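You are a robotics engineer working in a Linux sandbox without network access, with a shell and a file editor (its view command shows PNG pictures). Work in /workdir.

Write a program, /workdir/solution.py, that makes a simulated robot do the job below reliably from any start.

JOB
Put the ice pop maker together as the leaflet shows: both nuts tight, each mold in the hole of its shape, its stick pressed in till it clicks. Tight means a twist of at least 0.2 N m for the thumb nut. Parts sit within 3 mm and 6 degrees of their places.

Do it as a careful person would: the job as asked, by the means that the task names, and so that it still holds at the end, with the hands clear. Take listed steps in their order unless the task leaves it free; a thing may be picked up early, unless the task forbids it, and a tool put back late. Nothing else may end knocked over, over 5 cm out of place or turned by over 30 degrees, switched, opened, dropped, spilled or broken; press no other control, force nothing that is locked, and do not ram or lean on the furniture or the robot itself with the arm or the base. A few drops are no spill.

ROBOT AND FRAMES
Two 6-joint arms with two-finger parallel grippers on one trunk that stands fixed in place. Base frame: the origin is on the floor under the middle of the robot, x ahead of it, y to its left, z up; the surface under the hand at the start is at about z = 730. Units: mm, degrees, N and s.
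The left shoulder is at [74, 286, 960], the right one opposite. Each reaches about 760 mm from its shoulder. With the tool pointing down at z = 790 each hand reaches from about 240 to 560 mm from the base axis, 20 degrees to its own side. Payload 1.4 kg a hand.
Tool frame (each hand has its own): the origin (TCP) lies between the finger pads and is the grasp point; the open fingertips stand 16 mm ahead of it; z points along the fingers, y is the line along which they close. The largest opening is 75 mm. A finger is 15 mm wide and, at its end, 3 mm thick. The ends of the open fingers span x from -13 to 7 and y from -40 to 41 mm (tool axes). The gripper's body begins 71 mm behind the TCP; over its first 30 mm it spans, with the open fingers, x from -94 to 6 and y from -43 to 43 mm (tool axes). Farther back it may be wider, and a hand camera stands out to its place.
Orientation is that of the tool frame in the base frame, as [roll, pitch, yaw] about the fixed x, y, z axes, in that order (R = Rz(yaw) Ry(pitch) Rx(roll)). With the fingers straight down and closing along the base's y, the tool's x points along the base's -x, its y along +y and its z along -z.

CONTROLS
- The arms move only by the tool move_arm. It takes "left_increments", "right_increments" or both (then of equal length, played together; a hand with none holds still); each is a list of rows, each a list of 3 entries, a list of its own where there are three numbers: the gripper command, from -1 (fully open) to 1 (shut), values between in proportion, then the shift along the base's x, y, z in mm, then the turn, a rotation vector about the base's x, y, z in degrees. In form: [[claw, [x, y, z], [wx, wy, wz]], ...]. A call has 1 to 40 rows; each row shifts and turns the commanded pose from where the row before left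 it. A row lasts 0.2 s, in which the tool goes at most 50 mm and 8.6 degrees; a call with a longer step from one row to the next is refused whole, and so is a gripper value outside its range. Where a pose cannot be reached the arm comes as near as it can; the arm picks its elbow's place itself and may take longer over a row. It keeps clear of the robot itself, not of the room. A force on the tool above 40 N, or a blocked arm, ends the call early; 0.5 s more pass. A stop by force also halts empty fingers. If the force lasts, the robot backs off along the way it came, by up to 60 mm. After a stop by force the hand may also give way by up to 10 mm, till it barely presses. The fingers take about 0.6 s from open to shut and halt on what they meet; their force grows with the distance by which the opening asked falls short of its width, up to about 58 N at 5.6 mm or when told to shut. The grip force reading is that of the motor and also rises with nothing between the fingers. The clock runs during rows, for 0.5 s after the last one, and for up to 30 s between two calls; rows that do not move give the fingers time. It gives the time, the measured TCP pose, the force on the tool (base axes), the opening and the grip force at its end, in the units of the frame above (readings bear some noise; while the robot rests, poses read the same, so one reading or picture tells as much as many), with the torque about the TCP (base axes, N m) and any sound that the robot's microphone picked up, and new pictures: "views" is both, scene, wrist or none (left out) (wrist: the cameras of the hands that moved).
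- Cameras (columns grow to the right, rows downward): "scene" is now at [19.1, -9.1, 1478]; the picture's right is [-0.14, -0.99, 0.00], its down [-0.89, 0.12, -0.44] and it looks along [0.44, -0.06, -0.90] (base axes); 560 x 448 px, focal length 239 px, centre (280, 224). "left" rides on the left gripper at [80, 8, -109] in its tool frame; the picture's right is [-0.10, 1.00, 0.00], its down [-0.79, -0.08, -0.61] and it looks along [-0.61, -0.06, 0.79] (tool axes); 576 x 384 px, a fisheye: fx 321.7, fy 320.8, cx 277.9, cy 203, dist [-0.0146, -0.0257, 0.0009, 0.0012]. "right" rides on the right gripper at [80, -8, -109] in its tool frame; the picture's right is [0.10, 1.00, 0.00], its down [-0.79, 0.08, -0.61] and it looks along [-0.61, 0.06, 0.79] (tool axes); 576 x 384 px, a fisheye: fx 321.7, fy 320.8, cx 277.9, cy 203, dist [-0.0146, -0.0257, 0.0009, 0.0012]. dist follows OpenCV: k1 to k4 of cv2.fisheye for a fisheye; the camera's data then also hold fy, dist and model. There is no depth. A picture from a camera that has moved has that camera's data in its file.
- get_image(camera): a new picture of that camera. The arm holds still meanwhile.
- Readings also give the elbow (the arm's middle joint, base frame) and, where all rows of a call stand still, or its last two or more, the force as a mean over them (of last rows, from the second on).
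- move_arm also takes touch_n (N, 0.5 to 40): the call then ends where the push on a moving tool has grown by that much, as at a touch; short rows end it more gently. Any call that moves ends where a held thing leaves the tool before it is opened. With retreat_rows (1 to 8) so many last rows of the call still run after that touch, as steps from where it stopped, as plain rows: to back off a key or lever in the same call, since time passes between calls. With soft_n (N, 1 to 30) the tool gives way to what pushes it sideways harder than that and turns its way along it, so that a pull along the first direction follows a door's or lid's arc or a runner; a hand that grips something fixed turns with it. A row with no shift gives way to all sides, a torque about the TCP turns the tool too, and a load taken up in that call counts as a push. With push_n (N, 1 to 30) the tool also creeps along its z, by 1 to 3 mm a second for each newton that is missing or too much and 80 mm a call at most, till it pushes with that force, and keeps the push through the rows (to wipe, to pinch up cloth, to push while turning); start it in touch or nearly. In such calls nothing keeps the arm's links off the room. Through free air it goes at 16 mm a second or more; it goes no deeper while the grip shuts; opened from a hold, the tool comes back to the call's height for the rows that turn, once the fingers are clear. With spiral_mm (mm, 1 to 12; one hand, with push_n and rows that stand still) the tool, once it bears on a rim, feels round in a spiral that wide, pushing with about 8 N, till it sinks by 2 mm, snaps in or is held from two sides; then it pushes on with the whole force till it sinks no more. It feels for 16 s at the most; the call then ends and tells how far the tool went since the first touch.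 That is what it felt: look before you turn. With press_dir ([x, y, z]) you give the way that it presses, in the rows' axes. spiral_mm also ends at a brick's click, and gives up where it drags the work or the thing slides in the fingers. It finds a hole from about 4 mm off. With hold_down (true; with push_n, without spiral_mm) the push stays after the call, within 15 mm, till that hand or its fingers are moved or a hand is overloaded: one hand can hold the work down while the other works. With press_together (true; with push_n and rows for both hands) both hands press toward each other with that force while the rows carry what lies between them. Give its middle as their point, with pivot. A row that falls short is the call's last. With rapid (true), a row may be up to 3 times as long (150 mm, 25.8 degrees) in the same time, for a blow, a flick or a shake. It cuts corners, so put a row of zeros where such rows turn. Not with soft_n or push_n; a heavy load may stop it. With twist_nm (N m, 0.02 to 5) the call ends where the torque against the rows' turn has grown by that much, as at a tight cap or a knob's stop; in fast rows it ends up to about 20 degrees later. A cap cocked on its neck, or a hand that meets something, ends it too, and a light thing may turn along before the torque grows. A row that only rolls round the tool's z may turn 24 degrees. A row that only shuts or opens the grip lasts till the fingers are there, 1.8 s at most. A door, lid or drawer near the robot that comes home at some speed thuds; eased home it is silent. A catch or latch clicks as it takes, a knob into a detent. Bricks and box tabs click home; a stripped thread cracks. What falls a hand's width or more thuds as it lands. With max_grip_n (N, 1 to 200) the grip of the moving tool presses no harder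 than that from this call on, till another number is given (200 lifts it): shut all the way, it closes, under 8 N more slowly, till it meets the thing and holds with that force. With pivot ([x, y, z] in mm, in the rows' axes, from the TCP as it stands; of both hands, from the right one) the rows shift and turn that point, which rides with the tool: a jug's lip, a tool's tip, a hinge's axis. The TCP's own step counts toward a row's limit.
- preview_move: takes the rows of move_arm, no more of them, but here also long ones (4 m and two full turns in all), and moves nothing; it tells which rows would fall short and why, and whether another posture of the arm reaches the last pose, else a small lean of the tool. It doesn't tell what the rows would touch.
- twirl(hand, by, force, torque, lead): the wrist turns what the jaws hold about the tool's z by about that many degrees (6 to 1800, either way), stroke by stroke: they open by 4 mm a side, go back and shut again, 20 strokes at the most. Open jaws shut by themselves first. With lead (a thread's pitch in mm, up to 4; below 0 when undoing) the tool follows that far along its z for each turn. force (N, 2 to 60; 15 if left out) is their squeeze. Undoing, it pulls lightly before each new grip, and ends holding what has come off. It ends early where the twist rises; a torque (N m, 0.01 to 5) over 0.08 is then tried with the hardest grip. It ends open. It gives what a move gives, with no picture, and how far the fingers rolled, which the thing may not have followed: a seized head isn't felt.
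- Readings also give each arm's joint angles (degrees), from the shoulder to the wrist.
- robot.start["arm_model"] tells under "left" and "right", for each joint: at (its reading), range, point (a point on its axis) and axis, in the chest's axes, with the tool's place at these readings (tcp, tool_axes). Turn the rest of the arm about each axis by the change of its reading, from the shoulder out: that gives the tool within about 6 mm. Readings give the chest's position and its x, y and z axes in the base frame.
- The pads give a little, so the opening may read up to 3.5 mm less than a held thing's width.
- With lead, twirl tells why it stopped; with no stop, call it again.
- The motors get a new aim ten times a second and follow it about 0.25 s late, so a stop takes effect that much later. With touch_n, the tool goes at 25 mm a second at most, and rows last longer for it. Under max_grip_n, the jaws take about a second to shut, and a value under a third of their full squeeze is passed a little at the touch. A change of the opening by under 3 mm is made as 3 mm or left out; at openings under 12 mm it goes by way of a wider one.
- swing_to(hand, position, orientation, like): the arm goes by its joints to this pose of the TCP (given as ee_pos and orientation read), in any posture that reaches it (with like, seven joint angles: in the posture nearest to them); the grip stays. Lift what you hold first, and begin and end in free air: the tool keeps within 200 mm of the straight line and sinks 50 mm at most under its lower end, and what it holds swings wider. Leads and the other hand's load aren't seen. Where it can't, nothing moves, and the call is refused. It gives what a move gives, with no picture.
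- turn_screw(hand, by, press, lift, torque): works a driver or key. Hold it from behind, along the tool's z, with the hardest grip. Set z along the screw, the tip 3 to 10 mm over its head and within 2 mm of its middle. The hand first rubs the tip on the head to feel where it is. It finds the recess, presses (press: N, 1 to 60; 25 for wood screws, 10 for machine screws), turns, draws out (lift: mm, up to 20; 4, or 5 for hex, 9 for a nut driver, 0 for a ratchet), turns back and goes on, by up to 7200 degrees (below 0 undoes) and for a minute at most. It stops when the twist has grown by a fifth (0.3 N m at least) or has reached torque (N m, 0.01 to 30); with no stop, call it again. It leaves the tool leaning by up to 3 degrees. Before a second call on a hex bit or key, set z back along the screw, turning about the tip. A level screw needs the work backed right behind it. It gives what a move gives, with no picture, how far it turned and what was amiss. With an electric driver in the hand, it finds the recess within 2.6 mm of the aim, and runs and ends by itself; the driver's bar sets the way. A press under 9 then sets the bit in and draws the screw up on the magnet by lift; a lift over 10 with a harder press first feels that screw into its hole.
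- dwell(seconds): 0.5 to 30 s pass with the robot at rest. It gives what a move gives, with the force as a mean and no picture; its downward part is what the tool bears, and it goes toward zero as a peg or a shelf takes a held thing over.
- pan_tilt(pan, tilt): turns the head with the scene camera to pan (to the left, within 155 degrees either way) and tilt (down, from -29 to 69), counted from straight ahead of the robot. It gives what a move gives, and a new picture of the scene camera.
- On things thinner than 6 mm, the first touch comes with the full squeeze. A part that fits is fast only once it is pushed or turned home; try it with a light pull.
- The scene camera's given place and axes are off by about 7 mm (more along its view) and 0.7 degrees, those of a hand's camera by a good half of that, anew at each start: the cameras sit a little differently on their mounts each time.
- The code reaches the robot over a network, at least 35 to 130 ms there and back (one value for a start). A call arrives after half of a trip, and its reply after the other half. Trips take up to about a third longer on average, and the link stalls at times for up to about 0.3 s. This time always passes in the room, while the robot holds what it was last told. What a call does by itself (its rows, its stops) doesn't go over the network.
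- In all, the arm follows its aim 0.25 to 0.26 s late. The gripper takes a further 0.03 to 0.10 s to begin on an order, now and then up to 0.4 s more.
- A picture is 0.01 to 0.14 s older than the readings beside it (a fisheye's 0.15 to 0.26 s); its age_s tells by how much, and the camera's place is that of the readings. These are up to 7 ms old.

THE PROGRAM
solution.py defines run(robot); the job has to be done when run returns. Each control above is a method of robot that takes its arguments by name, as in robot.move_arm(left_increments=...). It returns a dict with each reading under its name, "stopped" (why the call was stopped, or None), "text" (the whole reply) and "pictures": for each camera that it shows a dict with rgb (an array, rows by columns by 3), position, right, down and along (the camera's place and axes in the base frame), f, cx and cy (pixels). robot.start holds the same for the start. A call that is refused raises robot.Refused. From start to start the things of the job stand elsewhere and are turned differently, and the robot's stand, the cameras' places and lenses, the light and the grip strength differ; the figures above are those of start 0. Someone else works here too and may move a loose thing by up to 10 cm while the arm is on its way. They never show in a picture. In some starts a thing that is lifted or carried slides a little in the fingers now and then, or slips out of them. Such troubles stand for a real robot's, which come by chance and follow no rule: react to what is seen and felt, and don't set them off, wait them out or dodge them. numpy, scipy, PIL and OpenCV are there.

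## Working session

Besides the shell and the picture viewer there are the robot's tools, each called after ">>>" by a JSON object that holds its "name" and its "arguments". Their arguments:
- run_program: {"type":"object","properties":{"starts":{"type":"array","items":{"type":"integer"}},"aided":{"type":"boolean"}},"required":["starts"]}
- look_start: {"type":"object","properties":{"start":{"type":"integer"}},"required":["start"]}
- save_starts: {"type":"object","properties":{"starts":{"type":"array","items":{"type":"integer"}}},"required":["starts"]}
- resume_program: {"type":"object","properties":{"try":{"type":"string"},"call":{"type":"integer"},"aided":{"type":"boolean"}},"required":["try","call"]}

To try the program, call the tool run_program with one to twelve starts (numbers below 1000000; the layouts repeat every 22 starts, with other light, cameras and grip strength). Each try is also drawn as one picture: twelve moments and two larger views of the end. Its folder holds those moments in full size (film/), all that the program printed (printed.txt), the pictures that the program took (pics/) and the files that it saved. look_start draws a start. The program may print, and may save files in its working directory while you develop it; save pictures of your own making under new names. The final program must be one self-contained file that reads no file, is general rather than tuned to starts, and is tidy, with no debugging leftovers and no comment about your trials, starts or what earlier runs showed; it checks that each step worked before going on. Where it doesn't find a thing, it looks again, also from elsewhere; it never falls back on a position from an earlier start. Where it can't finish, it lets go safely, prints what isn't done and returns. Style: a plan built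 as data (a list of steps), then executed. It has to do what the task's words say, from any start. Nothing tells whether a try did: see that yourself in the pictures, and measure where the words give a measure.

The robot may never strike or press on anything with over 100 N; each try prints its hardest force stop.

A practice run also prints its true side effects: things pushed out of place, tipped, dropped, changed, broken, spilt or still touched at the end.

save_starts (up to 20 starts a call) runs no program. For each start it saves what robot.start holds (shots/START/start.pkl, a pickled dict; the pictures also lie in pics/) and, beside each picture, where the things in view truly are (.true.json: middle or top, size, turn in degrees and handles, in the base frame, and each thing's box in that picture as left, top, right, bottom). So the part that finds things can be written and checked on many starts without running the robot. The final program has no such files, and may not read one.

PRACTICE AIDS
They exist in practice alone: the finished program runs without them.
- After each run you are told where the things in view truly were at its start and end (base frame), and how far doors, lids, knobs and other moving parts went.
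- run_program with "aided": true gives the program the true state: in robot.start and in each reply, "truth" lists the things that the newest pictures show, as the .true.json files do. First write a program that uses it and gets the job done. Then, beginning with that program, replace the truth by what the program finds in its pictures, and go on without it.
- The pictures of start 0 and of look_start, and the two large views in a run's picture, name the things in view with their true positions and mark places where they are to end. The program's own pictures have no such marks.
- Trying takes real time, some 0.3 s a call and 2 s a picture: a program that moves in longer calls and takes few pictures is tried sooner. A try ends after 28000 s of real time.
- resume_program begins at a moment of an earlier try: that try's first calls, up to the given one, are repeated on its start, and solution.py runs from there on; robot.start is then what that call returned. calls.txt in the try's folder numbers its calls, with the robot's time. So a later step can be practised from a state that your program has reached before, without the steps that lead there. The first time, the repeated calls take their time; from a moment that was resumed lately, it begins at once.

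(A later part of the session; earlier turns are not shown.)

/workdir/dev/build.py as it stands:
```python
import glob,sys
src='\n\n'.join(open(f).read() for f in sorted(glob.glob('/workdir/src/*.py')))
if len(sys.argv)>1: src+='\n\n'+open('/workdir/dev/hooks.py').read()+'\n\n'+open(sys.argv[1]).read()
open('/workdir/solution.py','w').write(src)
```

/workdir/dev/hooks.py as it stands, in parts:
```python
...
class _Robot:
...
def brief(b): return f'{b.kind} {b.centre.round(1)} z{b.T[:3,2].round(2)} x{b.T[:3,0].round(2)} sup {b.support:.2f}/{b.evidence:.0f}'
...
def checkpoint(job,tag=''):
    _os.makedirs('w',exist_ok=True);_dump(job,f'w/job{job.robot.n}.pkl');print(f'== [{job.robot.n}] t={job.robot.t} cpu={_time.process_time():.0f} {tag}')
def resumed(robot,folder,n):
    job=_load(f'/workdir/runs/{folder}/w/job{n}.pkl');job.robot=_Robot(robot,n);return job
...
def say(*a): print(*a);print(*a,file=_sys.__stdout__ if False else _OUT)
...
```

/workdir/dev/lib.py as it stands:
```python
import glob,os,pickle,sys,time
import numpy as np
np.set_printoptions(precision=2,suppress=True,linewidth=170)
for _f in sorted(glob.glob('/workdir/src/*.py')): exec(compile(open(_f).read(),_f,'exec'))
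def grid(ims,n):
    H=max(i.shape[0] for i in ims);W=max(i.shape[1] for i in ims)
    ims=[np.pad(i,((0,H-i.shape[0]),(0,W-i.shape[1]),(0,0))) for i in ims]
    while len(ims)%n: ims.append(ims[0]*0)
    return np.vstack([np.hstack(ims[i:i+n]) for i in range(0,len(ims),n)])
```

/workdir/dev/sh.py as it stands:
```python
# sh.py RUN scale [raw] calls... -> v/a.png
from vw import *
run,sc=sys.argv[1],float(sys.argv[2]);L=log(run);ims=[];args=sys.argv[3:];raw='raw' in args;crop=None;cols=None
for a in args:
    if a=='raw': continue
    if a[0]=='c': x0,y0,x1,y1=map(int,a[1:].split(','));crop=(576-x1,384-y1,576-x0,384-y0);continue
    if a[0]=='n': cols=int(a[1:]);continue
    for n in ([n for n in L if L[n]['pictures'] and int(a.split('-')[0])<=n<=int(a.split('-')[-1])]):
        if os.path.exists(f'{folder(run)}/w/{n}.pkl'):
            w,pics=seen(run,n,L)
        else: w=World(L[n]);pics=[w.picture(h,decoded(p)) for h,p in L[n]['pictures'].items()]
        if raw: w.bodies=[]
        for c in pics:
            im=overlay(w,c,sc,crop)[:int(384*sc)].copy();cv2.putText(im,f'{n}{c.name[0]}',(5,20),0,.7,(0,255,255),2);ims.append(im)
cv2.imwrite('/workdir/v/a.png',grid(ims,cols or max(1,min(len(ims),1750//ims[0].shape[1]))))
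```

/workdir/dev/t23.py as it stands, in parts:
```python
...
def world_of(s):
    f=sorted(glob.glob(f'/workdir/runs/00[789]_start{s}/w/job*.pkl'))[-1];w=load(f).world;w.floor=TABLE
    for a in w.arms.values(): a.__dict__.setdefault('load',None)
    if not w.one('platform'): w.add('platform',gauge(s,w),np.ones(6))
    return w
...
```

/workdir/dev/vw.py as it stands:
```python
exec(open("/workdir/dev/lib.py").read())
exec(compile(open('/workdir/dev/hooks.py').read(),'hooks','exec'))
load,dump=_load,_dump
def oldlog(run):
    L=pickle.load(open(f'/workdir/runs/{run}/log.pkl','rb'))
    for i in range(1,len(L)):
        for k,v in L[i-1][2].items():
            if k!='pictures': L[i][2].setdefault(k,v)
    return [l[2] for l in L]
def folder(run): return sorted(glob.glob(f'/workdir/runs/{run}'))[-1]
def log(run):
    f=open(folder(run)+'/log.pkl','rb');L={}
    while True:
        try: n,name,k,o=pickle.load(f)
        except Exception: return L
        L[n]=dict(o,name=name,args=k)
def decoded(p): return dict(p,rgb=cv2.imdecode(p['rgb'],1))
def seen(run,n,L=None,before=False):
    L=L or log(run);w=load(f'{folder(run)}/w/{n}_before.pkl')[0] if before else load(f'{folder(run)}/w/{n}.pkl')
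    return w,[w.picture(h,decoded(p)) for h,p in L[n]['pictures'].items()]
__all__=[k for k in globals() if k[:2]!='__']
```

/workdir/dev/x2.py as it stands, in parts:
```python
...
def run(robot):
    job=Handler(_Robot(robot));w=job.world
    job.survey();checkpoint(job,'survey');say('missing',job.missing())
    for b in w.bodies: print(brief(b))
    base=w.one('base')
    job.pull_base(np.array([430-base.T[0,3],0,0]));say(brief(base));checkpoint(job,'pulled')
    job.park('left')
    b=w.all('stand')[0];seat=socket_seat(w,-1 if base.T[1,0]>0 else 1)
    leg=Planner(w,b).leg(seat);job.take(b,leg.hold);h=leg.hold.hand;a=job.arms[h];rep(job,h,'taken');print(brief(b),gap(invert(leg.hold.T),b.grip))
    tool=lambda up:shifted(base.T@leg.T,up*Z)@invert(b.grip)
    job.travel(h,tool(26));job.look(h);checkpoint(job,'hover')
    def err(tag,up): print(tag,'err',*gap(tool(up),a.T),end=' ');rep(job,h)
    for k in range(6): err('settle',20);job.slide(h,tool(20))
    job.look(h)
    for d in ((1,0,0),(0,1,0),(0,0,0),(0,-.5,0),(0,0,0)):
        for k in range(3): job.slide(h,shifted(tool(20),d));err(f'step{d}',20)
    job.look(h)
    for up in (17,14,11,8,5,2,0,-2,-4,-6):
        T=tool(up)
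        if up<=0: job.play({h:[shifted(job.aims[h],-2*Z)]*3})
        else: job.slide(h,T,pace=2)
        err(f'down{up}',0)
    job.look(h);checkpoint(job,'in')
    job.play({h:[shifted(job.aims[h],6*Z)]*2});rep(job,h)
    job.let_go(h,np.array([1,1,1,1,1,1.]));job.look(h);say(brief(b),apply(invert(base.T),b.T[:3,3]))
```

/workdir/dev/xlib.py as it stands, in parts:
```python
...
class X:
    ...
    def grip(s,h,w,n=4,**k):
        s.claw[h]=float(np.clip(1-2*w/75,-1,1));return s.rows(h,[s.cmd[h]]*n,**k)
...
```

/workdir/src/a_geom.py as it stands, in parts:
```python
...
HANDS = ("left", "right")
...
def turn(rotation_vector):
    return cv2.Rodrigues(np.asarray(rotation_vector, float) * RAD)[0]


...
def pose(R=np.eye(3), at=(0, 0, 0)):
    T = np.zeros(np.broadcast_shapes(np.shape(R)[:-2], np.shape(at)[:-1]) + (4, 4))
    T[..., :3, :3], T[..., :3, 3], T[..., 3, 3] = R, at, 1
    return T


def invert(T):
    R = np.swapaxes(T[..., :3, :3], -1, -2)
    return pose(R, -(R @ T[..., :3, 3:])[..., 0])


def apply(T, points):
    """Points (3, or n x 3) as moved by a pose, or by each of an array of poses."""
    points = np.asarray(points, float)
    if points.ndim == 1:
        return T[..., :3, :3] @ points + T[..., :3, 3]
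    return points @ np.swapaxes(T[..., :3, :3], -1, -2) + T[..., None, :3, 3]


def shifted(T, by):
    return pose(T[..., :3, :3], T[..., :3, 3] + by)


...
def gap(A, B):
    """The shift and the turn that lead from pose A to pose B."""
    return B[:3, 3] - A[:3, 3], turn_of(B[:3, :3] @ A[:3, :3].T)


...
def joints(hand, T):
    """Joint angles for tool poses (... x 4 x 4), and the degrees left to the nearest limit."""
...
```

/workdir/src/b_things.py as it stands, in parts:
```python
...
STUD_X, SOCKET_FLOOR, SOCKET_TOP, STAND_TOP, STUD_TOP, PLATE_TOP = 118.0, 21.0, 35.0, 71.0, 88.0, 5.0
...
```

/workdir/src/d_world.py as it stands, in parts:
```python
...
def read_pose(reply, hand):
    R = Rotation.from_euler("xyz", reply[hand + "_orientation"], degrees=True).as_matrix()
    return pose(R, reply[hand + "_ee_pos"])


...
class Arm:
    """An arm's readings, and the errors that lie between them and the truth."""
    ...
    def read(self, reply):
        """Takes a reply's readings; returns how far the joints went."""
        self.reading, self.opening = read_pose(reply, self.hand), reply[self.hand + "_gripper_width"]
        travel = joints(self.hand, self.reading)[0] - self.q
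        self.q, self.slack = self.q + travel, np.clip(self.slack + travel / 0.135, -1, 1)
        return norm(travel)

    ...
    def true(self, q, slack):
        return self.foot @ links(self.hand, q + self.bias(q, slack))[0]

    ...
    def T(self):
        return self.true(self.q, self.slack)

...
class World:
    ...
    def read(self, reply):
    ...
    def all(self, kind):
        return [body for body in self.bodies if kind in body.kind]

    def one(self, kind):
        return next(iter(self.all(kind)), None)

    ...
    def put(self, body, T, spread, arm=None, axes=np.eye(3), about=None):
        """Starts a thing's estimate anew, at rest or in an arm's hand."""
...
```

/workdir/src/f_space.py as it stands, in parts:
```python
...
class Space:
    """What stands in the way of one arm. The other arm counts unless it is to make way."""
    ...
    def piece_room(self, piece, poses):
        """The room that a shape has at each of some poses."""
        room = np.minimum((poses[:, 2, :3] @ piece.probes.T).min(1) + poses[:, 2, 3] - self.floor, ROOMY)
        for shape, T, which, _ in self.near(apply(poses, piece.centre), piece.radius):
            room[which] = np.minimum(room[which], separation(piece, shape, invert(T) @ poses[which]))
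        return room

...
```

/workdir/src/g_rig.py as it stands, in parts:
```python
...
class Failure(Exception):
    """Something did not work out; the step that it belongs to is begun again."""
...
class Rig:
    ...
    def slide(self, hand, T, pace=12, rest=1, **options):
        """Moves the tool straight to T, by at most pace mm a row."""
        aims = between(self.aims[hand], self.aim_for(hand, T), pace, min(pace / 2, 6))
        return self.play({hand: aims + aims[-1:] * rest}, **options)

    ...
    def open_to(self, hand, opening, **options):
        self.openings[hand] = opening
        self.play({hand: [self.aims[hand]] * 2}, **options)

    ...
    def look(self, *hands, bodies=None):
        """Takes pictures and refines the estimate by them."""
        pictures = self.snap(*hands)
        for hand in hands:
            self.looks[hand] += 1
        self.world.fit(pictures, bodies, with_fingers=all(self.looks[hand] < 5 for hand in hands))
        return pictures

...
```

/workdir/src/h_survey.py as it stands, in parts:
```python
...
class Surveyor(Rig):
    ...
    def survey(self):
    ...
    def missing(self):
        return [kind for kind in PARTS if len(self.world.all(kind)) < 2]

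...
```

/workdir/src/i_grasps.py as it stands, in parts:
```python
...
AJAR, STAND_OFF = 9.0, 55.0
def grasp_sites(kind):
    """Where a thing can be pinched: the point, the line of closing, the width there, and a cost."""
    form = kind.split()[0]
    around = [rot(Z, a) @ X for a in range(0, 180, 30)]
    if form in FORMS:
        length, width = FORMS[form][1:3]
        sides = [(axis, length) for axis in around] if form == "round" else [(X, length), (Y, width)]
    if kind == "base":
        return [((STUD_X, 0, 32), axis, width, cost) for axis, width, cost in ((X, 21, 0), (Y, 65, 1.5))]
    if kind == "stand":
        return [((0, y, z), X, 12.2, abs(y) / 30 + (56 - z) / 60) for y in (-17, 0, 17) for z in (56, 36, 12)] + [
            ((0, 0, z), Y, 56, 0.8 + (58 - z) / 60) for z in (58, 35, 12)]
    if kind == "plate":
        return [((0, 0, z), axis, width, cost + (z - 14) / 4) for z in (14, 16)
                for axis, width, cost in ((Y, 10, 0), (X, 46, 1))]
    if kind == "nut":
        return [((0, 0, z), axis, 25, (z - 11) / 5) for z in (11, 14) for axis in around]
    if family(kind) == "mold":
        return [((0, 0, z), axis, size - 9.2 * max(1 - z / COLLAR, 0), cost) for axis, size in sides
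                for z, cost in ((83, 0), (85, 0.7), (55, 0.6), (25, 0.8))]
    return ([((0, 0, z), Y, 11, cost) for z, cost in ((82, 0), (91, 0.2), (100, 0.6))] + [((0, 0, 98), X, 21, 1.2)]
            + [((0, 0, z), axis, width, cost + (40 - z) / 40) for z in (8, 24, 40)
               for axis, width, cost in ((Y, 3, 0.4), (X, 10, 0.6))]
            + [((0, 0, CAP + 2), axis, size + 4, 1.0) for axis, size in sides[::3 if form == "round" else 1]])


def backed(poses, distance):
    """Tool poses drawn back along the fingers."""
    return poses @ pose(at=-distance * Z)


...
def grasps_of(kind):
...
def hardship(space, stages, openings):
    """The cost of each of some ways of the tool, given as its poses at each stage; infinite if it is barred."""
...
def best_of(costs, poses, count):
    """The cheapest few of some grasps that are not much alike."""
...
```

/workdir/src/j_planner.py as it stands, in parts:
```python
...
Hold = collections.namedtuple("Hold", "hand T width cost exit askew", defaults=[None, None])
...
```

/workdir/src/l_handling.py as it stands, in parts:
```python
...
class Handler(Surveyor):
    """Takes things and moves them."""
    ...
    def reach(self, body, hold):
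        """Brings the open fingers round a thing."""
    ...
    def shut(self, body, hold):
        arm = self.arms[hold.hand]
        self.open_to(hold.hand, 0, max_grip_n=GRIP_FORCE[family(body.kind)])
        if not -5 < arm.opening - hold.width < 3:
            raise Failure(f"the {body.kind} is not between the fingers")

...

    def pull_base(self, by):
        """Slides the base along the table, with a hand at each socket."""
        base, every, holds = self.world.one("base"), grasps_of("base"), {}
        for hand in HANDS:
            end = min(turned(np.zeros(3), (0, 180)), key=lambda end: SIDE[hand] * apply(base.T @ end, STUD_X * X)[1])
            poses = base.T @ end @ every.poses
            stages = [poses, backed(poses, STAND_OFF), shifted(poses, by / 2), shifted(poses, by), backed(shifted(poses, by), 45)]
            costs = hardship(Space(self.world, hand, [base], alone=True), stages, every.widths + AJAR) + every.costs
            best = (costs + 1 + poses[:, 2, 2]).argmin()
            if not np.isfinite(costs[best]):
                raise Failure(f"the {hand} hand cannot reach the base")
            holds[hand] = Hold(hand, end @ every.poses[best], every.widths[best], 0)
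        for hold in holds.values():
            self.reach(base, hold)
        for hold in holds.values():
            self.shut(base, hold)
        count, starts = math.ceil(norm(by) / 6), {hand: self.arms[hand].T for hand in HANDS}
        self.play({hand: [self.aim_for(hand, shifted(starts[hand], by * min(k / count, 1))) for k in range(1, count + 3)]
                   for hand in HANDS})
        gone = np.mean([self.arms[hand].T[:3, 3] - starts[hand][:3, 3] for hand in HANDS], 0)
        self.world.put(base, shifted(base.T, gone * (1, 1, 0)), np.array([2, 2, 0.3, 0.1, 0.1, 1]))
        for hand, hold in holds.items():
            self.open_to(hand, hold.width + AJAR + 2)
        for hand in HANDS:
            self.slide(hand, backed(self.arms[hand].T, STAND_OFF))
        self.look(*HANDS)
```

```bash
cd /workdir/dev; python3 - <<'E'
import json,glob
for s in range(22):
    L=json.load(open(glob.glob(f'/workdir/shots/{s}/pics/*scene.true.json')[0]))['things']
    print(s,[(o['name'][:3],[round(v) for v in o['centre']][:2]) for o in L if o['name'] in('freezer base','end stand','mold plate')])
E
```

```text
0 [('fre', [440, -65]), ('end', [390, -450]), ('end', [485, -450]), ('mol', [390, 310])]
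1 [('fre', [490, -65]), ('end', [440, -450]), ('end', [535, -450]), ('mol', [440, 310])]
2 [('fre', [490, -65]), ('end', [440, -450]), ('end', [535, -450]), ('mol', [440, 310])]
3 [('fre', [562, -61]), ('end', [540, -450]), ('end', [635, -450]), ('mol', [540, 310])]
4 [('fre', [540, -15]), ('end', [490, -400]), ('end', [585, -400]), ('mol', [490, 360])]
5 [('fre', [440, -15]), ('end', [390, -400]), ('end', [485, -400]), ('mol', [390, 360])]
6 [('fre', [469, -59]), ('end', [440, -450]), ('end', [535, -450]), ('mol', [440, 310])]
7 [('fre', [465, -161]), ('end', [440, -550]), ('end', [535, -550]), ('mol', [440, 210])]
8 [('fre', [490, 35]), ('end', [440, -350]), ('end', [535, -350]), ('mol', [440, 410])]
9 [('fre', [540, -65]), ('end', [490, -450]), ('end', [585, -450]), ('mol', [490, 310])]
10 [('fre', [440, -65]), ('end', [390, -450]), ('end', [485, -450]), ('mol', [390, 310])]
11 [('fre', [540, 35]), ('end', [490, -350]), ('end', [585, -350]), ('mol', [490, 410])]
12 [('fre', [440, -165]), ('end', [390, -550]), ('end', [485, -550]), ('mol', [390, 210])]
13 [('fre', [540, -65]), ('end', [490, -450]), ('end', [585, -450]), ('mol', [487, 313])]
14 [('fre', [490, 35]), ('end', [440, -350]), ('end', [535, -350]), ('mol', [440, 410])]
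15 [('fre', [440, -165]), ('end', [390, -550]), ('end', [485, -550]), ('mol', [390, 210])]
16 [('fre', [540, -165]), ('end', [490, -550]), ('end', [585, -550]), ('mol', [490, 210])]
17 [('fre', [390, -15]), ('end', [340, -400]), ('end', [435, -400]), ('mol', [340, 360])]
18 [('fre', [440, -15]), ('end', [390, -400]), ('end', [485, -400]), ('mol', [390, 360])]
19 [('fre', [540, -15]), ('end', [490, -400]), ('end', [585, -400]), ('mol', [490, 360])]
20 [('fre', [390, -115]), ('end', [340, -500]), ('end', [435, -500]), ('mol', [340, 260])]
21 [('fre', [440, -115]), ('end', [379, -502]), ('end', [474, -504]), ('mol', [390, 260])]
```

```bash
cd /workdir; python3 - <<'E'
import re
p='src/i_grasps.py';s=open(p).read()
s=s.replace('''        return [((STUD_X, 0, 32), axis, width, cost) for axis, width, cost in ((X, 21, 0), (Y, 65, 1.5))]''','''        return [((end * STUD_X, y, 32), X, 21, abs(y) / 40) for end in (1, -1) for y in (-20, 0, 20)]''')
open(p,'w').write(s)
p='src/l_handling.py';s=open(p).read()
i=s.index('    def pull_base')
s=s[:i]+'''    def pull_base(self, by):
        """Slides the base along the table by one of its sockets."""
        base, every, holds = self.world.one("base"), grasps_of("base"), []
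        poses = base.T @ every.poses
        stages = [poses, backed(poses, STAND_OFF), shifted(poses, by / 2), shifted(poses, by), backed(shifted(poses, by), 45)]
        for hand in HANDS:
            costs = hardship(Space(self.world, hand, [base], alone=True), stages, every.widths + AJAR)
            costs += every.costs + 1 + poses[:, 2, 2]
            holds += [Hold(hand, every.poses[i], every.widths[i], costs[i], None) for i in best_of(costs, poses, 1)]
        if not holds:
            raise Failure("no hand reaches the base")
        hold = min(holds, key=lambda hold: hold.cost)
        hand, arm = hold.hand, self.arms[hold.hand]
        self.reach(base, hold)
        self.shut(base, hold)
        start = arm.T
        self.slide(hand, shifted(start, by), pace=6)
        self.world.put(base, shifted(base.T, gap(start, arm.T)[0] * (1, 1, 0)), np.array([2, 2, 0.3, 0.1, 0.1, 4]),
                       about=arm.T[:3, 3])
        self.look(hand)
        self.open_to(hand, hold.width + AJAR + 2)
        self.slide(hand, backed(arm.T, STAND_OFF))
        self.look(hand)
'''
open(p,'w').write(s)
E
cd dev; cat > t28.py <<'E'
from t23 import *
for s in sys.argv[1:]:
    w=world_of(s);base=w.one('base');by=np.array([430-base.T[0,3],0,0]);every=grasps_of('base')
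    poses = base.T @ every.poses
    stages = [poses, backed(poses, STAND_OFF), shifted(poses, by / 2), shifted(poses, by), backed(shifted(poses, by), 45)]
    print(s,base.T[:2,3].round(),[(h,(hardship(Space(w,h,[base],alone=True),stages,every.widths+AJAR)+every.costs+1+poses[:,2,2]).min().round(1)) for h in HANDS],
      [round(Space(w,'left',[base],alone=True).piece_room(base.shape,shifted(base.T,by*k+(0,0,2))[None])[0],1) for k in (0,.5,1)])
E
python3 t28.py 0 1 2 3 4 5 6 7 8 9 10 11 14; cd ..; python3 - <<'E'
s=open('dev/x2.py').read()
s=s.replace("""    job=Handler(_Robot(robot));w=job.world
    job.survey();checkpoint(job,'survey');say('missing',job.missing())
    for b in w.bodies: print(brief(b))
""","""    job=resumed(robot,'009_start9',34);w=job.world
""")
open('dev/x2.py','w').write(s)
E
python3 dev/build.py dev/x2.py; cat runs/009_start9/calls.txt | tail -3
```

```text
0 [435. -54.] [('left', np.float64(0.0)), ('right', np.float64(0.0))] [np.float64(2.3), np.float64(2.3), np.float64(2.3)]
1 [500. -68.] [('left', np.float64(0.0)), ('right', np.float64(0.0))] [np.float64(2.1), np.float64(2.1), np.float64(2.1)]
2 [484. -64.] [('left', np.float64(1.7)), ('right', np.float64(0.0))] [np.float64(2.1), np.float64(2.1), np.float64(2.1)]
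3 [569. -66.] [('left', np.float64(inf)), ('right', np.float64(0.0))] [np.float64(2.3), np.float64(2.3), np.float64(2.3)]
4 [541. -21.] [('left', np.float64(inf)), ('right', np.float64(0.0))] [np.float64(2.1), np.float64(2.1), np.float64(2.1)]
5 [434. -14.] [('left', np.float64(0.0)), ('right', np.float64(0.0))] [np.float64(2.1), np.float64(2.1), np.float64(2.1)]
6 [465. -52.] [('left', np.float64(0.0)), ('right', np.float64(0.0))] [np.float64(2.1), np.float64(2.1), np.float64(2.1)]
7 [ 464. -164.] [('left', np.float64(0.0)), ('right', np.float64(0.0))] [np.float64(2.4), np.float64(2.4), np.float64(2.4)]
8 [478.  37.] [('left', np.float64(0.3)), ('right', np.float64(0.0))] [np.float64(2.0), np.float64(2.0), np.float64(2.0)]
9 [544. -64.] [('left', np.float64(0.5)), ('right', np.float64(0.0))] [np.float64(1.9), np.float64(1.9), np.float64(1.9)]
10 [440. -53.] [('left', np.float64(0.0)), ('right', np.float64(0.0))] [np.float64(2.4), np.float64(2.4), np.float64(2.4)]
11 [534.  42.] [('left', np.float64(1.9)), ('right', np.float64(0.0))] [np.float64(2.0), np.float64(2.0), np.float64(2.0)]
14 [494.  33.] [('left', np.float64(0.0)), ('right', np.float64(0.0))] [np.float64(2.3), np.float64(2.3), np.float64(2.3)]
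32 97.3 s move_arm
33 103.5 s move_arm
34 104.4 s move_arm
```

>>> {"name": "resume_program", "arguments": {"try": "009_start9", "call": 34}}

```text
start 9: the program ran to its end; ended at 193 s after 65 calls; force stops 0; side effects: none; picture: runs/010_start9/film.png
truly, at the start (base frame, mm): freezer base middle [540.0, -65.0, 747.0], turned -90.0 degrees; end stand middle [490.0, -450.0, 782.0], turned -90.0 degrees; end stand middle [585.0, -450.0, 782.0], turned -90.0 degrees; mold plate middle [490.0, 310.0, 761.0], turned 0.0 degrees; round mold middle [400.0, 200.0, 782.0], turned 0.0 degrees; round mold middle [400.0, 138.0, 782.0], turned 0.0 degrees; square mold middle [490.0, 200.0, 782.0], turned 0.0 degrees; square mold middle [470.0, 126.0, 782.0], turned -178.0 degrees; flat mold middle [580.0, 200.0, 782.0], turned 0.0 degrees; flat mold middle [580.0, 138.0, 782.0], turned 0.0 degrees; thumb nut middle [334.0, -319.0, 744.0], turned -8.0 degrees; thumb nut middle [366.0, -272.0, 747.0], turned 84.0 degrees; round pop stick middle [490.0, -280.0, 800.0], turned -90.0 degrees; round pop stick middle [433.0, -393.0, 762.0], turned 34.0 degrees; square pop stick middle [565.0, -355.0, 800.0], turned -90.0 degrees; square pop stick middle [415.0, -280.0, 800.0], turned -90.0 degrees
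truly, at the end (base frame, mm): freezer base middle [457.0, -73.0, 747.0], turned -95.0 degrees; end stand middle [447.0, -191.0, 794.0], turned -95.0 degrees; end stand middle [585.0, -450.0, 782.0], turned -90.0 degrees; mold plate middle [490.0, 310.0, 761.0], turned 0.0 degrees; round mold middle [400.0, 200.0, 782.0], turned 0.0 degrees; round mold middle [400.0, 138.0, 782.0], turned 0.0 degrees; square mold middle [490.0, 200.0, 782.0], turned 0.0 degrees; square mold middle [470.0, 126.0, 782.0], turned -178.0 degrees; flat mold middle [580.0, 200.0, 782.0], turned 0.0 degrees; flat mold middle [580.0, 138.0, 782.0], turned 0.0 degrees; thumb nut middle [334.0, -319.0, 744.0], turned -8.0 degrees; thumb nut middle [366.0, -272.0, 747.0], turned 84.0 degrees; round pop stick middle [490.0, -280.0, 800.0], turned -90.0 degrees; round pop stick middle [433.0, -393.0, 762.0], turned 34.0 degrees; square pop stick middle [565.0, -355.0, 800.0], turned -90.0 degrees; square pop stick middle [415.0, -280.0, 800.0], turned -90.0 degrees
base [459.1 -71.9 748.9] z[-0. -0.  1.] x[0.08 1.   0.  ] sup 0.89/329
stand [ 451.  -189.5  792.9] z[-0.01 -0.    1.  ] x[0.09 1.   0.  ] sup 0.78/79 [-117.73   -2.     17.81]
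```

```bash
cd /workdir; cat runs/010_start9/out.txt; cat runs/010_start9/printed.txt | tail -5; cat runs/010_start9/calls.txt | tail -32 | tr '\n' ';'
```

```text
base [459.1 -71.9 748.9] z[-0. -0.  1.] x[0.08 1.   0.  ] sup 0.89/329
== [48] t=126.4 cpu=2 pulled
[59] taken right T [ 486.78 -446.6   817.88] lag [ 2.2  -1.34  6.73] [-0.19 -0.69 -0.01] F [-0.8, 0.4, -1.2] [0.02, -0.01, 0.02] w 11.2 54.9
stand [ 490.1 -446.7  797.7] z[-0.01 -0.    1.  ] x[0.01 1.   0.  ] sup 0.76/72 (array([-1.44, -0.29,  0.03]), array([ 0.2 , -1.32,  0.27]))
== [61] t=151.0 cpu=5 hover
settle err [ 1.46  2.29 10.22] [0.6  0.13 0.08] [61]  right T [ 447.27 -186.67  846.78] lag [-1.73 -0.85 -3.45] [-0.3  -0.05  0.19] F [1.0, 0.6, 1.4] [0.01, 0.02, 0.01] w 11.2 55.0
settle err [-0.05  0.09 -1.55] [-0.09 -0.15 -0.  ] [62]  right T [ 445.76 -188.87  835.01] lag [-1.61 -1.1  -1.99] [-0.22  0.09  0.2 ] F [1.3, 0.4, -0.2] [0.0, 0.0, 0.06] w 11.2 55.2
settle err [-0.25  0.07 -1.75] [-0.09 -0.15  0.05] [63]  right T [ 445.56 -188.89  834.81] lag [-1.41 -0.95 -0.24] [-0.04  0.27  0.18] F [-0.3, 0.9, -0.1] [0.01, 0.01, 0.0] w 11.2 55.1
settle err [-2.23 -0.28 -0.93] [-0.21  0.53  0.08] [64]  right T [ 443.58 -189.24  835.63] lag [ 0.91 -0.86  0.71] [ 0.21 -0.26  0.05] F [-1.2, 0.2, -0.3] [-0.01, 0.0, -0.01] w 11.2 55.1
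settle err [ 0.4   0.57 -0.69] [ 0.02 -0.08  0.09] [65]  right T [ 446.21 -188.39  835.87] lag [ 0.52 -1.42  1.38] [ 0.19 -0.18 -0.04] F [-1.4, 0.3, -0.7] [0.04, -0.04, 0.02] w 11.2 54.8
settle err [ 0.7  -0.02 -0.89] [ 0.02 -0.08 -0.01] [66]  right T [ 446.51 -188.98  835.67] lag [-0.17 -1.4   2.26] [ 0.17 -0.1  -0.04] F [0.8, 0.0, -0.7] [-0.04, 0.02, -0.03] w 11.2 55.0
step(1, 0, 0) err [ 0.32 -0.56 -0.08] [ 0.05  0.06 -0.13] [69]  right T [ 446.12 -189.51  836.49] lag [ 1.54 -0.    3.12] [ 0.13 -0.5   0.14] F [0.6, 0.4, -0.8] [0.01, 0.0, 0.01] w 11.2 55.2
step(1, 0, 0) err [ 0.36 -0.49 -0.17] [ 0.05  0.16 -0.06] [70]  right T [ 446.17 -189.44  836.39] lag [2.09 0.84 3.3 ] [ 0.03 -0.67  0.27] F [-0.1, -1.2, -1.4] [0.0, 0.0, 0.02] w 11.2 55.2
step(1, 0, 0) err [ 0.87  0.42 -0.09] [-0.01 -0.02  0.13] [71]  right T [ 446.67 -188.53  836.48] lag [2.23 0.39 3.38] [ 0.04 -0.65  0.12] F [-3.2, -1.6, -0.6] [0.0, 0.05, 0.02] w 11.2 55.5
step(0, 1, 0) err [0.98 1.3  0.2 ] [ 0.07 -0.14 -0.21] [72]  right T [ 446.79 -187.65  836.77] lag [1.25 0.08 3.17] [-0.04 -0.52  0.34] F [-1.2, -1.0, -0.4] [0.05, 0.01, 0.01] w 11.2 55.2
step(0, 1, 0) err [1.   1.34 0.4 ] [ 0.06 -0.14  0.13] [73]  right T [ 446.81 -187.61  836.96] lag [ 0.26 -0.32  2.76] [-0.11 -0.38  0.2 ] F [-0.7, 0.1, -0.3] [0.02, 0.04, 0.03] w 11.2 55.2
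step(0, 1, 0) err [0.36 1.1  0.49] [ 0.05 -0.14  0.21] [74]  right T [ 446.17 -187.85  837.06] lag [-0.43  0.69  2.25] [-0.19 -0.25  0.11] F [-0.4, 0.1, -0.8] [0.01, 0.0, 0.0] w 11.2 54.7
step(0, 0, 0) err [-1.09  0.7   0.51] [-0.03  0.16  0.01] [75]  right T [ 444.71 -188.25  837.08] lag [ 0.88 -0.74  1.74] [-0.17 -0.42  0.01] F [-0.6, 0.0, -0.2] [-0.01, -0.03, 0.02] w 11.2 54.5
step(0, 0, 0) err [0.51 0.86 1.2 ] [ 0.05 -0.04  0.03] [76]  right T [ 446.31 -188.09  837.76] lag [ 0.37 -1.67  0.54] [-0.24 -0.38  0.01] F [0.7, -0.6, -0.3] [0.02, 0.0, -0.02] w 11.2 54.8
step(0, 0, 0) err [0.21 0.75 0.49] [ 0.05 -0.04  0.03] [77]  right T [ 446.02 -188.2   837.06] lag [ 0.17 -2.5   0.03] [-0.31 -0.34  0.  ] F [1.0, -0.3, -0.8] [-0.01, 0.06, 0.0] w 11.2 55.4
step(0, -0.5, 0) err [ 0.01 -0.64 -0.49] [-0.3  -0.12  0.02] [78]  right T [ 445.81 -189.59  836.07] lag [ 0.15 -2.3   0.53] [ 0.01 -0.22  0.01] F [0.7, 0.6, 0.5] [-0.01, 0.02, -0.04] w 11.2 55.2
step(0, -0.5, 0) err [-0.02 -1.68 -0.7 ] [-0.09 -0.05 -0.04] [79]  right T [ 445.79 -190.63  835.87] lag [ 0.18 -1.13  1.23] [ 0.1  -0.16  0.05] F [1.8, 1.2, -0.2] [0.0, 0.03, 0.02] w 11.2 55.3
step(0, -0.5, 0) err [-0.46 -1.43 -0.7 ] [ 0.    0.04 -0.17] [80]  right T [ 445.34 -190.38  835.87] lag [0.49 0.36 1.93] [ 0.1  -0.21  0.29] F [0.4, 0.6, -0.5] [0.03, -0.02, 0.03] w 11.2 55.7
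step(0, 0, 0) err [-0.3  -0.68 -0.3 ] [0.01 0.04 0.03] [81]  right T [ 445.5  -189.63  836.26] lag [0.8  1.04 2.24] [ 0.1  -0.25  0.23] F [-0.6, -0.8, -0.5] [0.03, -0.04, -0.01] w 11.2 55.3
step(0, 0, 0) err [-0.2  -0.58 -0.3 ] [0.01 0.04 0.03] [82]  right T [ 445.6  -189.53  836.26] lag [1.02 1.56 2.55] [ 0.07 -0.29  0.16] F [0.1, 0.4, -0.7] [0.01, -0.03, -0.02] w 11.2 54.6
step(0, 0, 0) err [0.09 1.22 0.59] [0.01 0.04 0.07] [83]  right T [ 445.9  -187.74  837.15] lag [0.95 0.29 1.96] [ 0.05 -0.34  0.09] F [-0.1, -0.2, -0.8] [0.02, 0.0, -0.03] w 11.2 54.7
down17 err [ 1.46  1.39 20.27] [ 0.23 -0.45  0.03] [85]  right T [ 447.43 -187.6   836.83] lag [-0.51 -1.29 -1.46] [-0.24  0.2   0.06] F [2.1, 0.2, -0.1] [-0.04, 0.05, 0.0] w 11.2 54.8
down14 err [-0.59 -0.4  14.79] [ 0.01 -0.03  0.03] [86]  right T [ 445.39 -189.39  831.35] lag [ 0.11 -0.98 -2.26] [-0.27  0.22  0.03] F [-0.7, 0.3, -0.8] [0.01, -0.01, 0.0] w 11.2 54.7
down11 err [ 0.39 -0.07 10.99] [-0.    0.06 -0.03] [87]  right T [ 446.36 -189.07  827.55] lag [-0.27 -0.9  -2.26] [-0.28  0.15  0.05] F [0.3, -0.4, -0.4] [-0.04, 0.06, -0.02] w 11.2 54.7
down8 err [1.59 0.12 8.07] [ 0.01 -0.13 -0.02] [88]  right T [ 447.56 -188.87  824.63] lag [-1.82 -1.13 -2.34] [-0.28  0.29  0.05] F [-0.1, 0.2, 0.4] [-0.04, 0.01, 0.01] w 11.2 55.0
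down5 err [1.96 0.13 5.84] [ 0.1  -0.53 -0.02] [89]  right T [ 447.93 -188.87  822.4 ] lag [-3.92 -0.83 -3.22] [-0.35  0.83  0.12] F [0.7, -0.3, 0.5] [0.02, 0.02, 0.02] w 11.2 54.9
down2 err [1.75 0.02 1.84] [-0.09 -0.53 -0.12] [90]  right T [ 447.72 -188.97  818.4 ] lag [-5.71 -0.74 -3.09] [-0.21  1.37  0.27] F [0.2, -0.1, 0.5] [0.03, 0.01, 0.02] w 11.2 55.2
down0 err [1.78 0.09 0.04] [-0.1  -0.43 -0.12] [91]  right T [ 447.75 -188.91  816.6 ] lag [-5.71 -0.84 -3.29] [-0.22  1.27  0.27] F [1.2, -0.2, 0.1] [0.0, -0.05, 0.0] w 11.2 55.2
down-2 err [ 1.81  0.16 -1.88] [-0.02 -0.64 -0.2 ] [92]  right T [ 447.78 -188.83  814.68] lag [-5.71 -0.94 -3.39] [-0.31  1.47  0.34] F [0.2, -1.4, 0.3] [0.01, 0.02, 0.01] w 11.2 55.1
down-4 err [ 1.72  0.2  -3.48] [-0.1  -0.53 -0.13] [93]  right T [ 447.69 -188.8   813.08] lag [-5.61 -0.94 -3.79] [-0.21  1.37  0.27] F [-0.2, -0.1, 0.6] [0.02, 0.0, 0.02] w 11.2 54.8
down-6 err [ 1.72  0.2  -3.68] [-0.1  -0.53 -0.13] [94]  right T [ 447.69 -188.8   812.88] lag [-5.61 -0.94 -5.59] [-0.21  1.37  0.27] F [-0.2, -0.5, 1.9] [0.0, -0.08, -0.04] w 11.2 55.0
== [95] t=187.9 cpu=5 in
[96]  right T [ 447.72 -189.14  813.41] lag [-5.61 -0.94  0.11] [-0.21  1.37  0.27] F [0.7, 0.0, 0.3] [0.02, -0.05, 0.03] w 11.2 55.2
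stand [ 451.  -189.5  792.9] z[-0.01 -0.    1.  ] x[0.09 1.   0.  ] sup 0.78/79 [-117.73   -2.     17.81]
base [459.1 -71.9 748.9] z[-0. -0.  1.] x[0.08 1.   0.  ] sup 0.89/329
stand [ 451.  -189.5  792.9] z[-0.01 -0.    1.  ] x[0.09 1.   0.  ] sup 0.78/79 [-117.73   -2.     17.81]
68 158.0 s move_arm;69 159.1 s move_arm;70 160.1 s move_arm;71 161.2 s move_arm;72 162.2 s move_arm;73 163.2 s move_arm;74 164.2 s move_arm;75 165.2 s move_arm;76 166.2 s move_arm;77 167.2 s move_arm;78 168.2 s move_arm;79 169.3 s move_arm;80 170.3 s move_arm;81 171.3 s move_arm;82 172.3 s move_arm;83 173.3 s move_arm;84 174.1 s move_arm;85 175.6 s move_arm;86 177.2 s move_arm;87 178.4 s move_arm;88 179.6 s move_arm;89 180.8 s move_arm;90 182.2 s move_arm;91 183.4 s move_arm;92 184.7 s move_arm;93 185.9 s move_arm;94 187.1 s move_arm;95 187.9 s move_arm;96 189.0 s move_arm;97 190.4 s move_arm;98 192.4 s move_arm;99 193.2 s move_arm;
```

```bash
cd /workdir/dev; cat > t29.py <<'E'
from vw import *
L=log('010_start9');job=load(folder('009_start9')+'/w/job34.pkl');aims=job.aims;h='right'
q0=job.arms[h].q;o={}
for n in sorted(L):
    if n==34: continue
    r=L[n];o.update(r)
    for c,d,w in r['args'].get(h+'_increments',[]): aims[h]=pose(turn(w)@aims[h][:3,:3],aims[h][:3,3]+d)
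    if h+'_increments' not in r['args']: continue
    q=joints(h,read_pose(o,h))[0];qa=joints(h,aims[h])[0]
    print(n,'dq',(q-q0).round(2),'lag',(qa-q).round(2),'F',o[h+'_wrist_force'],o[h+'_gripper_width']);q0=q
E
python3 t29.py
```

```text
35 dq [ 0.3  -0.04  0.44 -0.37  0.43  0.09] lag [0.28 0.07 0.01 0.58 0.28 0.6 ] F [1.2, 0.4, 0.2] 44.1
36 dq [-33.5   20.34 -53.47  35.6  -42.53  16.1 ] lag [-0.29  0.7  -0.87  0.77 -0.13  0.28] F [-4.6, -0.7, -0.4] 44.1
37 dq [-0.12 -0.01 -0.15  0.27  0.    0.08] lag [-0.17  0.71 -0.71  0.5  -0.14  0.2 ] F [-1.6, -1.0, 0.0] 44.1
38 dq [-0.36  4.91 -0.82 -3.26  0.05  0.08] lag [-0.11  1.   -1.31  0.57 -0.28  0.15] F [-1.8, -0.1, 0.4] 44.1
39 dq [ 0.04  0.86 -1.15  0.14 -0.27  0.03] lag [-0.06  0.7  -0.72  0.2  -0.18  0.02] F [-2.2, 0.1, 0.0] 44.1
40 dq [-0.15  3.05 -1.22 -2.12  0.04 -0.07] lag [-0.05  0.33  0.11 -0.07 -0.03 -0.2 ] F [4.5, 2.1, -0.7] 44.1
41 dq [ 0.04  0.01  0.28 -0.05  0.14 -0.04] lag [-0.09 -0.06  0.72 -0.33 -0.02 -0.38] F [0.6, 1.3, 0.9] 44.1
42 dq [-0.06 -0.15  0.81 -0.48 -0.13 -0.33] lag [-0.03 -0.3   0.52 -0.1   0.21 -0.23] F [-3.0, -0.1, 0.4] 44.1
43 dq [ 0.17 -0.06  0.05 -0.01  0.41  0.35] lag [-0.2  -0.23  0.47 -0.09 -0.2  -0.58] F [1.0, 0.9, -0.6] 20.6
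44 dq [  3.22 -20.3   37.83 -20.13   2.57   6.79] lag [ 0.8  -0.45  0.94  2.67 -1.83 -3.35] F [5.5, 0.1, -1.2] 20.6
45 dq [0. 0. 0. 0. 0. 0.] lag [ 0.8  -0.45  0.94  2.67 -1.83 -3.35] F [5.2, -1.2, -1.9] 20.6
46 dq [ 0.45  0.04 -0.02  2.63 -0.97 -2.97] lag [ 0.35 -0.49  0.96  0.04 -0.86 -0.38] F [0.9, 0.4, -0.2] 31.8
47 dq [ 1.15 -9.5   0.84  9.17 -0.04  0.37] lag [ 0.05 -0.19  0.21  0.06 -0.51  0.1 ] F [1.5, -0.7, -0.2] 31.8
48 dq [0. 0. 0. 0. 0. 0.] lag [ 0.05 -0.19  0.21  0.06 -0.51  0.1 ] F [0.9, 0.3, -0.2] 31.8
49 dq [-0.03 -0.23  0.18 -0.06 -0.05  0.06] lag [ 0.08  0.04  0.03  0.12 -0.45  0.05] F [1.9, 0.9, -0.1] 35.7
50 dq [-38.57  10.57 -25.54  14.09 -10.14 -36.87] lag [-0.43  0.5  -0.46  0.48  0.14 -0.56] F [-4.0, 1.6, 0.2] 35.7
51 dq [ 0.02 -0.04  0.06 -0.03  0.01  0.02] lag [-0.45  0.54 -0.52  0.51  0.14 -0.58] F [-1.2, 0.2, 0.4] 35.7
52 dq [-0.27  4.94 -0.33 -3.86  0.29 -0.44] lag [-0.28  0.26 -0.01  0.02  0.22 -0.44] F [-5.1, 2.1, 0.1] 35.7
53 dq [ 0.26  0.21 -0.13 -0.42  0.31  0.09] lag [-0.07  0.02  0.71 -0.37 -0.03 -0.31] F [0.3, -0.1, 0.9] 35.7
54 dq [ 0.31  2.19  1.14 -3.25 -0.18 -0.  ] lag [ 0.03  0.4   0.15 -0.19 -0.1   0.01] F [-4.6, 1.5, 0.7] 35.7
55 dq [ 0.08  0.4  -0.33  0.04 -0.01  0.16] lag [ 0.06  0.33 -0.03 -0.06 -0.18  0.18] F [-2.8, 1.2, -1.6] 35.7
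56 dq [ 0.1   0.17 -0.4  -0.04 -0.12  0.32] lag [-0.01  0.09  0.2   0.1  -0.12  0.03] F [-1.2, 0.4, -0.5] 35.7
57 dq [-0.03  0.03 -0.03 -0.01  0.02  0.06] lag [ 0.02  0.06  0.23  0.11 -0.14 -0.04] F [0.8, 0.0, -0.6] 11.2
58 dq [ 0.17 -1.54 -1.57  4.22 -0.06  0.05] lag [-0.1  -0.61 -0.46  0.36 -0.07 -0.07] F [-0.2, -0.6, -2.0] 11.2
59 dq [-0.01  0.04 -0.03 -0.01 -0.   -0.01] lag [-0.09 -0.65 -0.43  0.38 -0.07 -0.07] F [-0.8, 0.4, -1.2] 11.2
60 dq [ 35.29 -12.47  13.87  -1.33   8.86  38.82] lag [ 0.07  0.    0.84 -0.73  0.23 -0.19] F [0.1, -0.3, 1.2] 11.2
61 dq [-0.01  0.06 -0.1   0.14 -0.03 -0.  ] lag [ 0.08 -0.06  0.94 -0.86  0.26 -0.18] F [1.0, 0.6, 1.4] 11.2
62 dq [ 0.11  0.56  2.04 -2.67  0.76 -0.  ] lag [-0.01 -0.06  0.58 -0.39  0.13 -0.25] F [1.3, 0.4, -0.2] 11.2
63 dq [-0.16 -0.02  0.09 -0.07 -0.01 -0.05] lag [-0.09 -0.08  0.17  0.16 -0.09 -0.25] F [-0.3, 0.9, -0.1] 11.2
64 dq [-0.08  0.09 -0.39  1.   -0.13 -0.02] lag [-0.21 -0.19  0.15 -0.28 -0.19 -0.23] F [-1.2, 0.2, -0.3] 11.2
65 dq [-0.05 -0.01 -0.   -0.64 -0.09  0.  ] lag [-0.28 -0.29  0.13 -0.08 -0.19 -0.2 ] F [-1.4, 0.3, -0.7] 11.2
66 dq [-0.09  0.04 -0.02 -0.02  0.    0.01] lag [-0.25 -0.43  0.13  0.15 -0.18 -0.17] F [0.8, 0.0, -0.7] 11.2
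67 dq [ 0.03 -0.05  0.02  0.44 -0.04 -0.03] lag [-0.18 -0.53  0.11 -0.05 -0.14 -0.11] F [0.1, 0.4, -0.1] 11.2
68 dq [0. 0. 0. 0. 0. 0.] lag [-0.18 -0.53  0.11 -0.05 -0.14 -0.11] F [-0.9, 0.6, -1.4] 11.2
69 dq [ 0.15 -0.12 -0.04 -0.22  0.16  0.11] lag [-0.06 -0.41 -0.09 -0.03 -0.04 -0.19] F [0.6, 0.4, -0.8] 11.2
70 dq [ 0.01  0.1  -0.13  0.13 -0.05 -0.08] lag [ 0.1  -0.39 -0.15 -0.12  0.1  -0.21] F [-0.1, -1.2, -1.4] 11.2
71 dq [ 0.23  0.01 -0.03 -0.15  0.14 -0.08] lag [ 0.03 -0.38 -0.19 -0.07  0.11 -0.13] F [-3.2, -1.6, -0.6] 11.2
72 dq [ 0.09 -0.06  0.02 -0.06  0.06  0.47] lag [ 0.04 -0.45 -0.05 -0.02  0.1  -0.33] F [-1.2, -1.0, -0.4] 11.2
73 dq [ 0.01 -0.02 -0.02  0.01 -0.1  -0.38] lag [ 0.04 -0.5   0.12  0.02  0.17 -0.21] F [-0.7, 0.1, -0.3] 11.2
74 dq [-0.18 -0.14  0.2  -0.06 -0.02 -0.08] lag [ 0.22 -0.41  0.09  0.13  0.27  0.05] F [-0.4, 0.1, -0.8] 11.2
75 dq [ 0.02 -0.04  0.04  0.33  0.06  0.24] lag [-0.02 -0.33  0.1  -0.14  0.27 -0.09] F [-0.6, 0.0, -0.2] 11.2
76 dq [-0.15  0.07 -0.27 -0.03 -0.05 -0.07] lag [-0.1  -0.31  0.38 -0.38  0.3  -0.19] F [0.7, -0.6, -0.3] 11.2
77 dq [-0.    0.    0.17 -0.17 -0.   -0.  ] lag [-0.18 -0.31  0.49 -0.45  0.34 -0.28] F [1.0, -0.3, -0.8] 11.2
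78 dq [-0.03 -0.01  0.26 -0.23  0.38 -0.12] lag [-0.31 -0.32  0.39 -0.31 -0.03 -0.31] F [0.7, 0.6, 0.5] 11.2
79 dq [-0.24 -0.04  0.11 -0.08 -0.35 -0.13] lag [-0.19 -0.29  0.17 -0.08 -0.11 -0.21] F [1.8, 1.2, -0.2] 11.2
80 dq [ 0.19 -0.02  0.02  0.07 -0.08  0.19] lag [ 0.01 -0.25 -0.07  0.08 -0.11 -0.26] F [0.4, 0.6, -0.5] 11.2
81 dq [ 0.18  0.03 -0.15  0.11 -0.03 -0.12] lag [ 0.1  -0.21 -0.2   0.15 -0.06 -0.12] F [-0.6, -0.8, -0.5] 11.2
82 dq [ 0.01  0.02 -0.04  0.01  0.    0.01] lag [ 0.18 -0.2  -0.3   0.2   0.01  0.02] F [0.1, 0.4, -0.7] 11.2
83 dq [ 0.24  0.07 -0.34  0.28  0.06  0.23] lag [ 0.02 -0.26 -0.05 -0.03  0.03 -0.07] F [-0.1, -0.2, -0.8] 11.2
84 dq [ 0.01 -0.09  0.12 -0.13  0.03  0.01] lag [ 0.01 -0.17 -0.17  0.1  -0.01 -0.08] F [0.2, 0.2, -0.4] 11.2
85 dq [-0.33  0.    0.16 -0.6  -0.05  0.03] lag [-0.08  0.18  0.07  0.    0.14 -0.19] F [2.1, 0.2, -0.1] 11.2
86 dq [-0.12  0.4   0.71 -0.65  0.11 -0.17] lag [-0.05  0.42 -0.11 -0.03  0.18 -0.13] F [-0.7, 0.3, -0.8] 11.2
87 dq [ 0.07  0.64 -0.07 -0.48 -0.01  0.07] lag [-0.01  0.3   0.07 -0.16  0.21 -0.12] F [0.3, -0.4, -0.4] 11.2
88 dq [ 0.1   0.37  0.16 -0.72  0.06 -0.02] lag [-0.    0.12  0.38 -0.16  0.18 -0.09] F [-0.1, 0.2, 0.4] 11.2
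89 dq [ 0.03 -0.03  0.65 -1.03  0.03 -0.  ] lag [ 0.09  0.26  0.33  0.29  0.1  -0.06] F [0.7, -0.3, 0.5] 11.2
90 dq [ 0.15  0.41  0.36 -0.7   0.23  0.15] lag [ 0.05  0.31  0.19  0.86 -0.22 -0.17] F [0.2, -0.1, 0.5] 11.2
91 dq [ 0.    0.27  0.02 -0.19 -0.03  0.01] lag [ 0.05  0.26  0.34  0.67 -0.19 -0.18] F [1.2, -0.2, 0.1] 11.2
92 dq [ 0.    0.04  0.45 -0.7  -0.01  0.08] lag [ 0.05  0.43  0.06  0.99 -0.18 -0.26] F [0.2, -1.4, 0.3] 11.2
93 dq [ 0.03  0.25 -0.   -0.13  0.05 -0.06] lag [ 0.02  0.4   0.22  0.73 -0.22 -0.2 ] F [-0.2, -0.1, 0.6] 11.2
94 dq [ 0.    0.02  0.02 -0.04  0.    0.  ] lag [ 0.02  0.61  0.36  0.39 -0.22 -0.2 ] F [-0.2, -0.5, 1.9] 11.2
95 dq [0. 0. 0. 0. 0. 0.] lag [ 0.02  0.61  0.36  0.39 -0.22 -0.2 ] F [0.3, -0.3, 2.0] 11.2
96 dq [ 0.   -0.03 -0.03  0.06  0.    0.  ] lag [ 0.02 -0.02 -0.1   1.48 -0.22 -0.2 ] F [0.7, 0.0, 0.3] 11.2
97 dq [-0.02  0.13 -0.47  0.93 -0.14 -0.16] lag [ 0.04 -0.15  0.37  0.55 -0.08 -0.04] F [0.3, 0.2, -0.2] 22.0
98 dq [ 0.49 -5.91 -0.85  7.93  0.06  0.56] lag [ 0.16 -0.3  -0.32  0.27  0.01  0.03] F [-2.4, 0.3, -0.5] 22.0
99 dq [ 0.01 -0.02 -0.25  0.15 -0.06  0.  ] lag [ 0.15 -0.27 -0.07  0.12  0.08  0.02] F [0.7, 0.5, -0.6] 22.0
```

```bash
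cd /workdir/dev; python3 sh.py 010_start9 1.0 n3 45 48 59 61 95 99; python3 - <<'E'
from vw import *
for n in (37,45,48,51,59,61,68,84,95,99):
    w=load(f"{folder('010_start9')}/w/{n}.pkl");b=w.one('base');s=w.all('stand')[0]
    print(n,b.T[:3,3].round(1),s.T[:3,3].round(1),apply(invert(b.T),s.T[:3,3]).round(1),w.one('rack').T[:3,3].round(1),w.arms['right'].errors[Arm.DRIFT].round(2), s.grip[:3,3] if s.arm else '')
E
```

```text
37 [543.3 -64.4 730.2] [ 493.1 -449.1  737.8] [-384.7   50.4    7.3] [ 493.2 -368.9  730.4] [-0.03  0.01  0.01 -0.04 -0.04 -0.03] 
45 [459.  -71.6 732.1] [ 492.9 -449.2  737.7] [-373.5  -64.9    6.5] [ 493.1 -369.   730.2] [-0.09  0.02 -0.02  0.04  0.2   0.13] 
48 [459.2 -71.9 731.4] [ 492.9 -449.3  737.7] [-373.2  -65.3    6.2] [ 493.1 -369.1  730.3] [-0.01 -0.01 -0.03  0.08 -0.01  0.02] 
51 [459.2 -71.8 731.4] [ 492.9 -449.3  737.8] [-373.3  -65.3    6.3] [ 493.  -369.   730.3] [ 0.03 -0.02 -0.01  0.02 -0.03  0.04] 
59 [459.2 -71.8 731.4] [ 490.4 -446.6  753.7] [-370.8  -62.7   22.3] [ 493.  -368.9  730.3] [-0.02  0.01  0.03  0.05  0.07  0.04] [12.06 -0.29 63.12]
61 [459.3 -71.9 731.2] [ 450.6 -186.5  782.5] [-115.    -1.1   51.2] [ 493.1 -368.9  730.3] [ 0.11 -0.06 -0.03  0.1  -0.07  0.02] [12.18 -0.21 63.21]
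68 [459.4 -71.9 731.1] [ 447.7 -190.2  771.1] [-118.9    1.5   39.9] [ 493.1 -368.9  730.3] [ 0.05 -0.01 -0.01  0.07 -0.05  0.06] [12.25 -0.15 63.27]
84 [459.4 -71.9 731. ] [ 449.3 -188.1  773. ] [-116.7    0.2   41.8] [ 493.1 -368.9  730.3] [ 0.03 -0.02 -0.02  0.08 -0.06  0.03] [12.4  -0.08 63.27]
95 [459.4 -72.  731. ] [ 451.7 -189.7  748.7] [-118.    -2.4   17.6] [ 493.1 -368.9  730.3] [-0.01 -0.05 -0.02  0.09 -0.02 -0.  ] [12.41 -0.05 63.34]
99 [459.4 -72.  730.9] [ 451.4 -189.4  748.9] [-117.7   -2.    17.8] [ 493.2 -368.9  730.3] [ 0.05 -0.04 -0.02  0.1  -0.03  0.  ] 
```

View /workdir/dev/v/a.png

```text
The path /workdir/dev/v/a.png does not exist. Please provide a valid path.
```

```bash
ls -la /workdir/v /workdir/dev/v 2>&1 | head
```

```text
ls: cannot access '/workdir/dev/v': No such file or directory
/workdir/v:
total 16080
drwxr-xr-x 2 agent agent    4096 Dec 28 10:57 .
drwxr-xr-x 9 agent agent    4096 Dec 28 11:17 ..
-rw-r--r-- 1 agent agent 2039281 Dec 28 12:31 a.png
-rw-r--r-- 1 agent agent 3714372 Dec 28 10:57 b.png
-rw-r--r-- 1 agent agent 2075399 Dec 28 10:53 m0.png
-rw-r--r-- 1 agent agent 2135439 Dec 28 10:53 m1.png
-rw-r--r-- 1 agent agent 2142092 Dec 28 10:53 m2.png
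```

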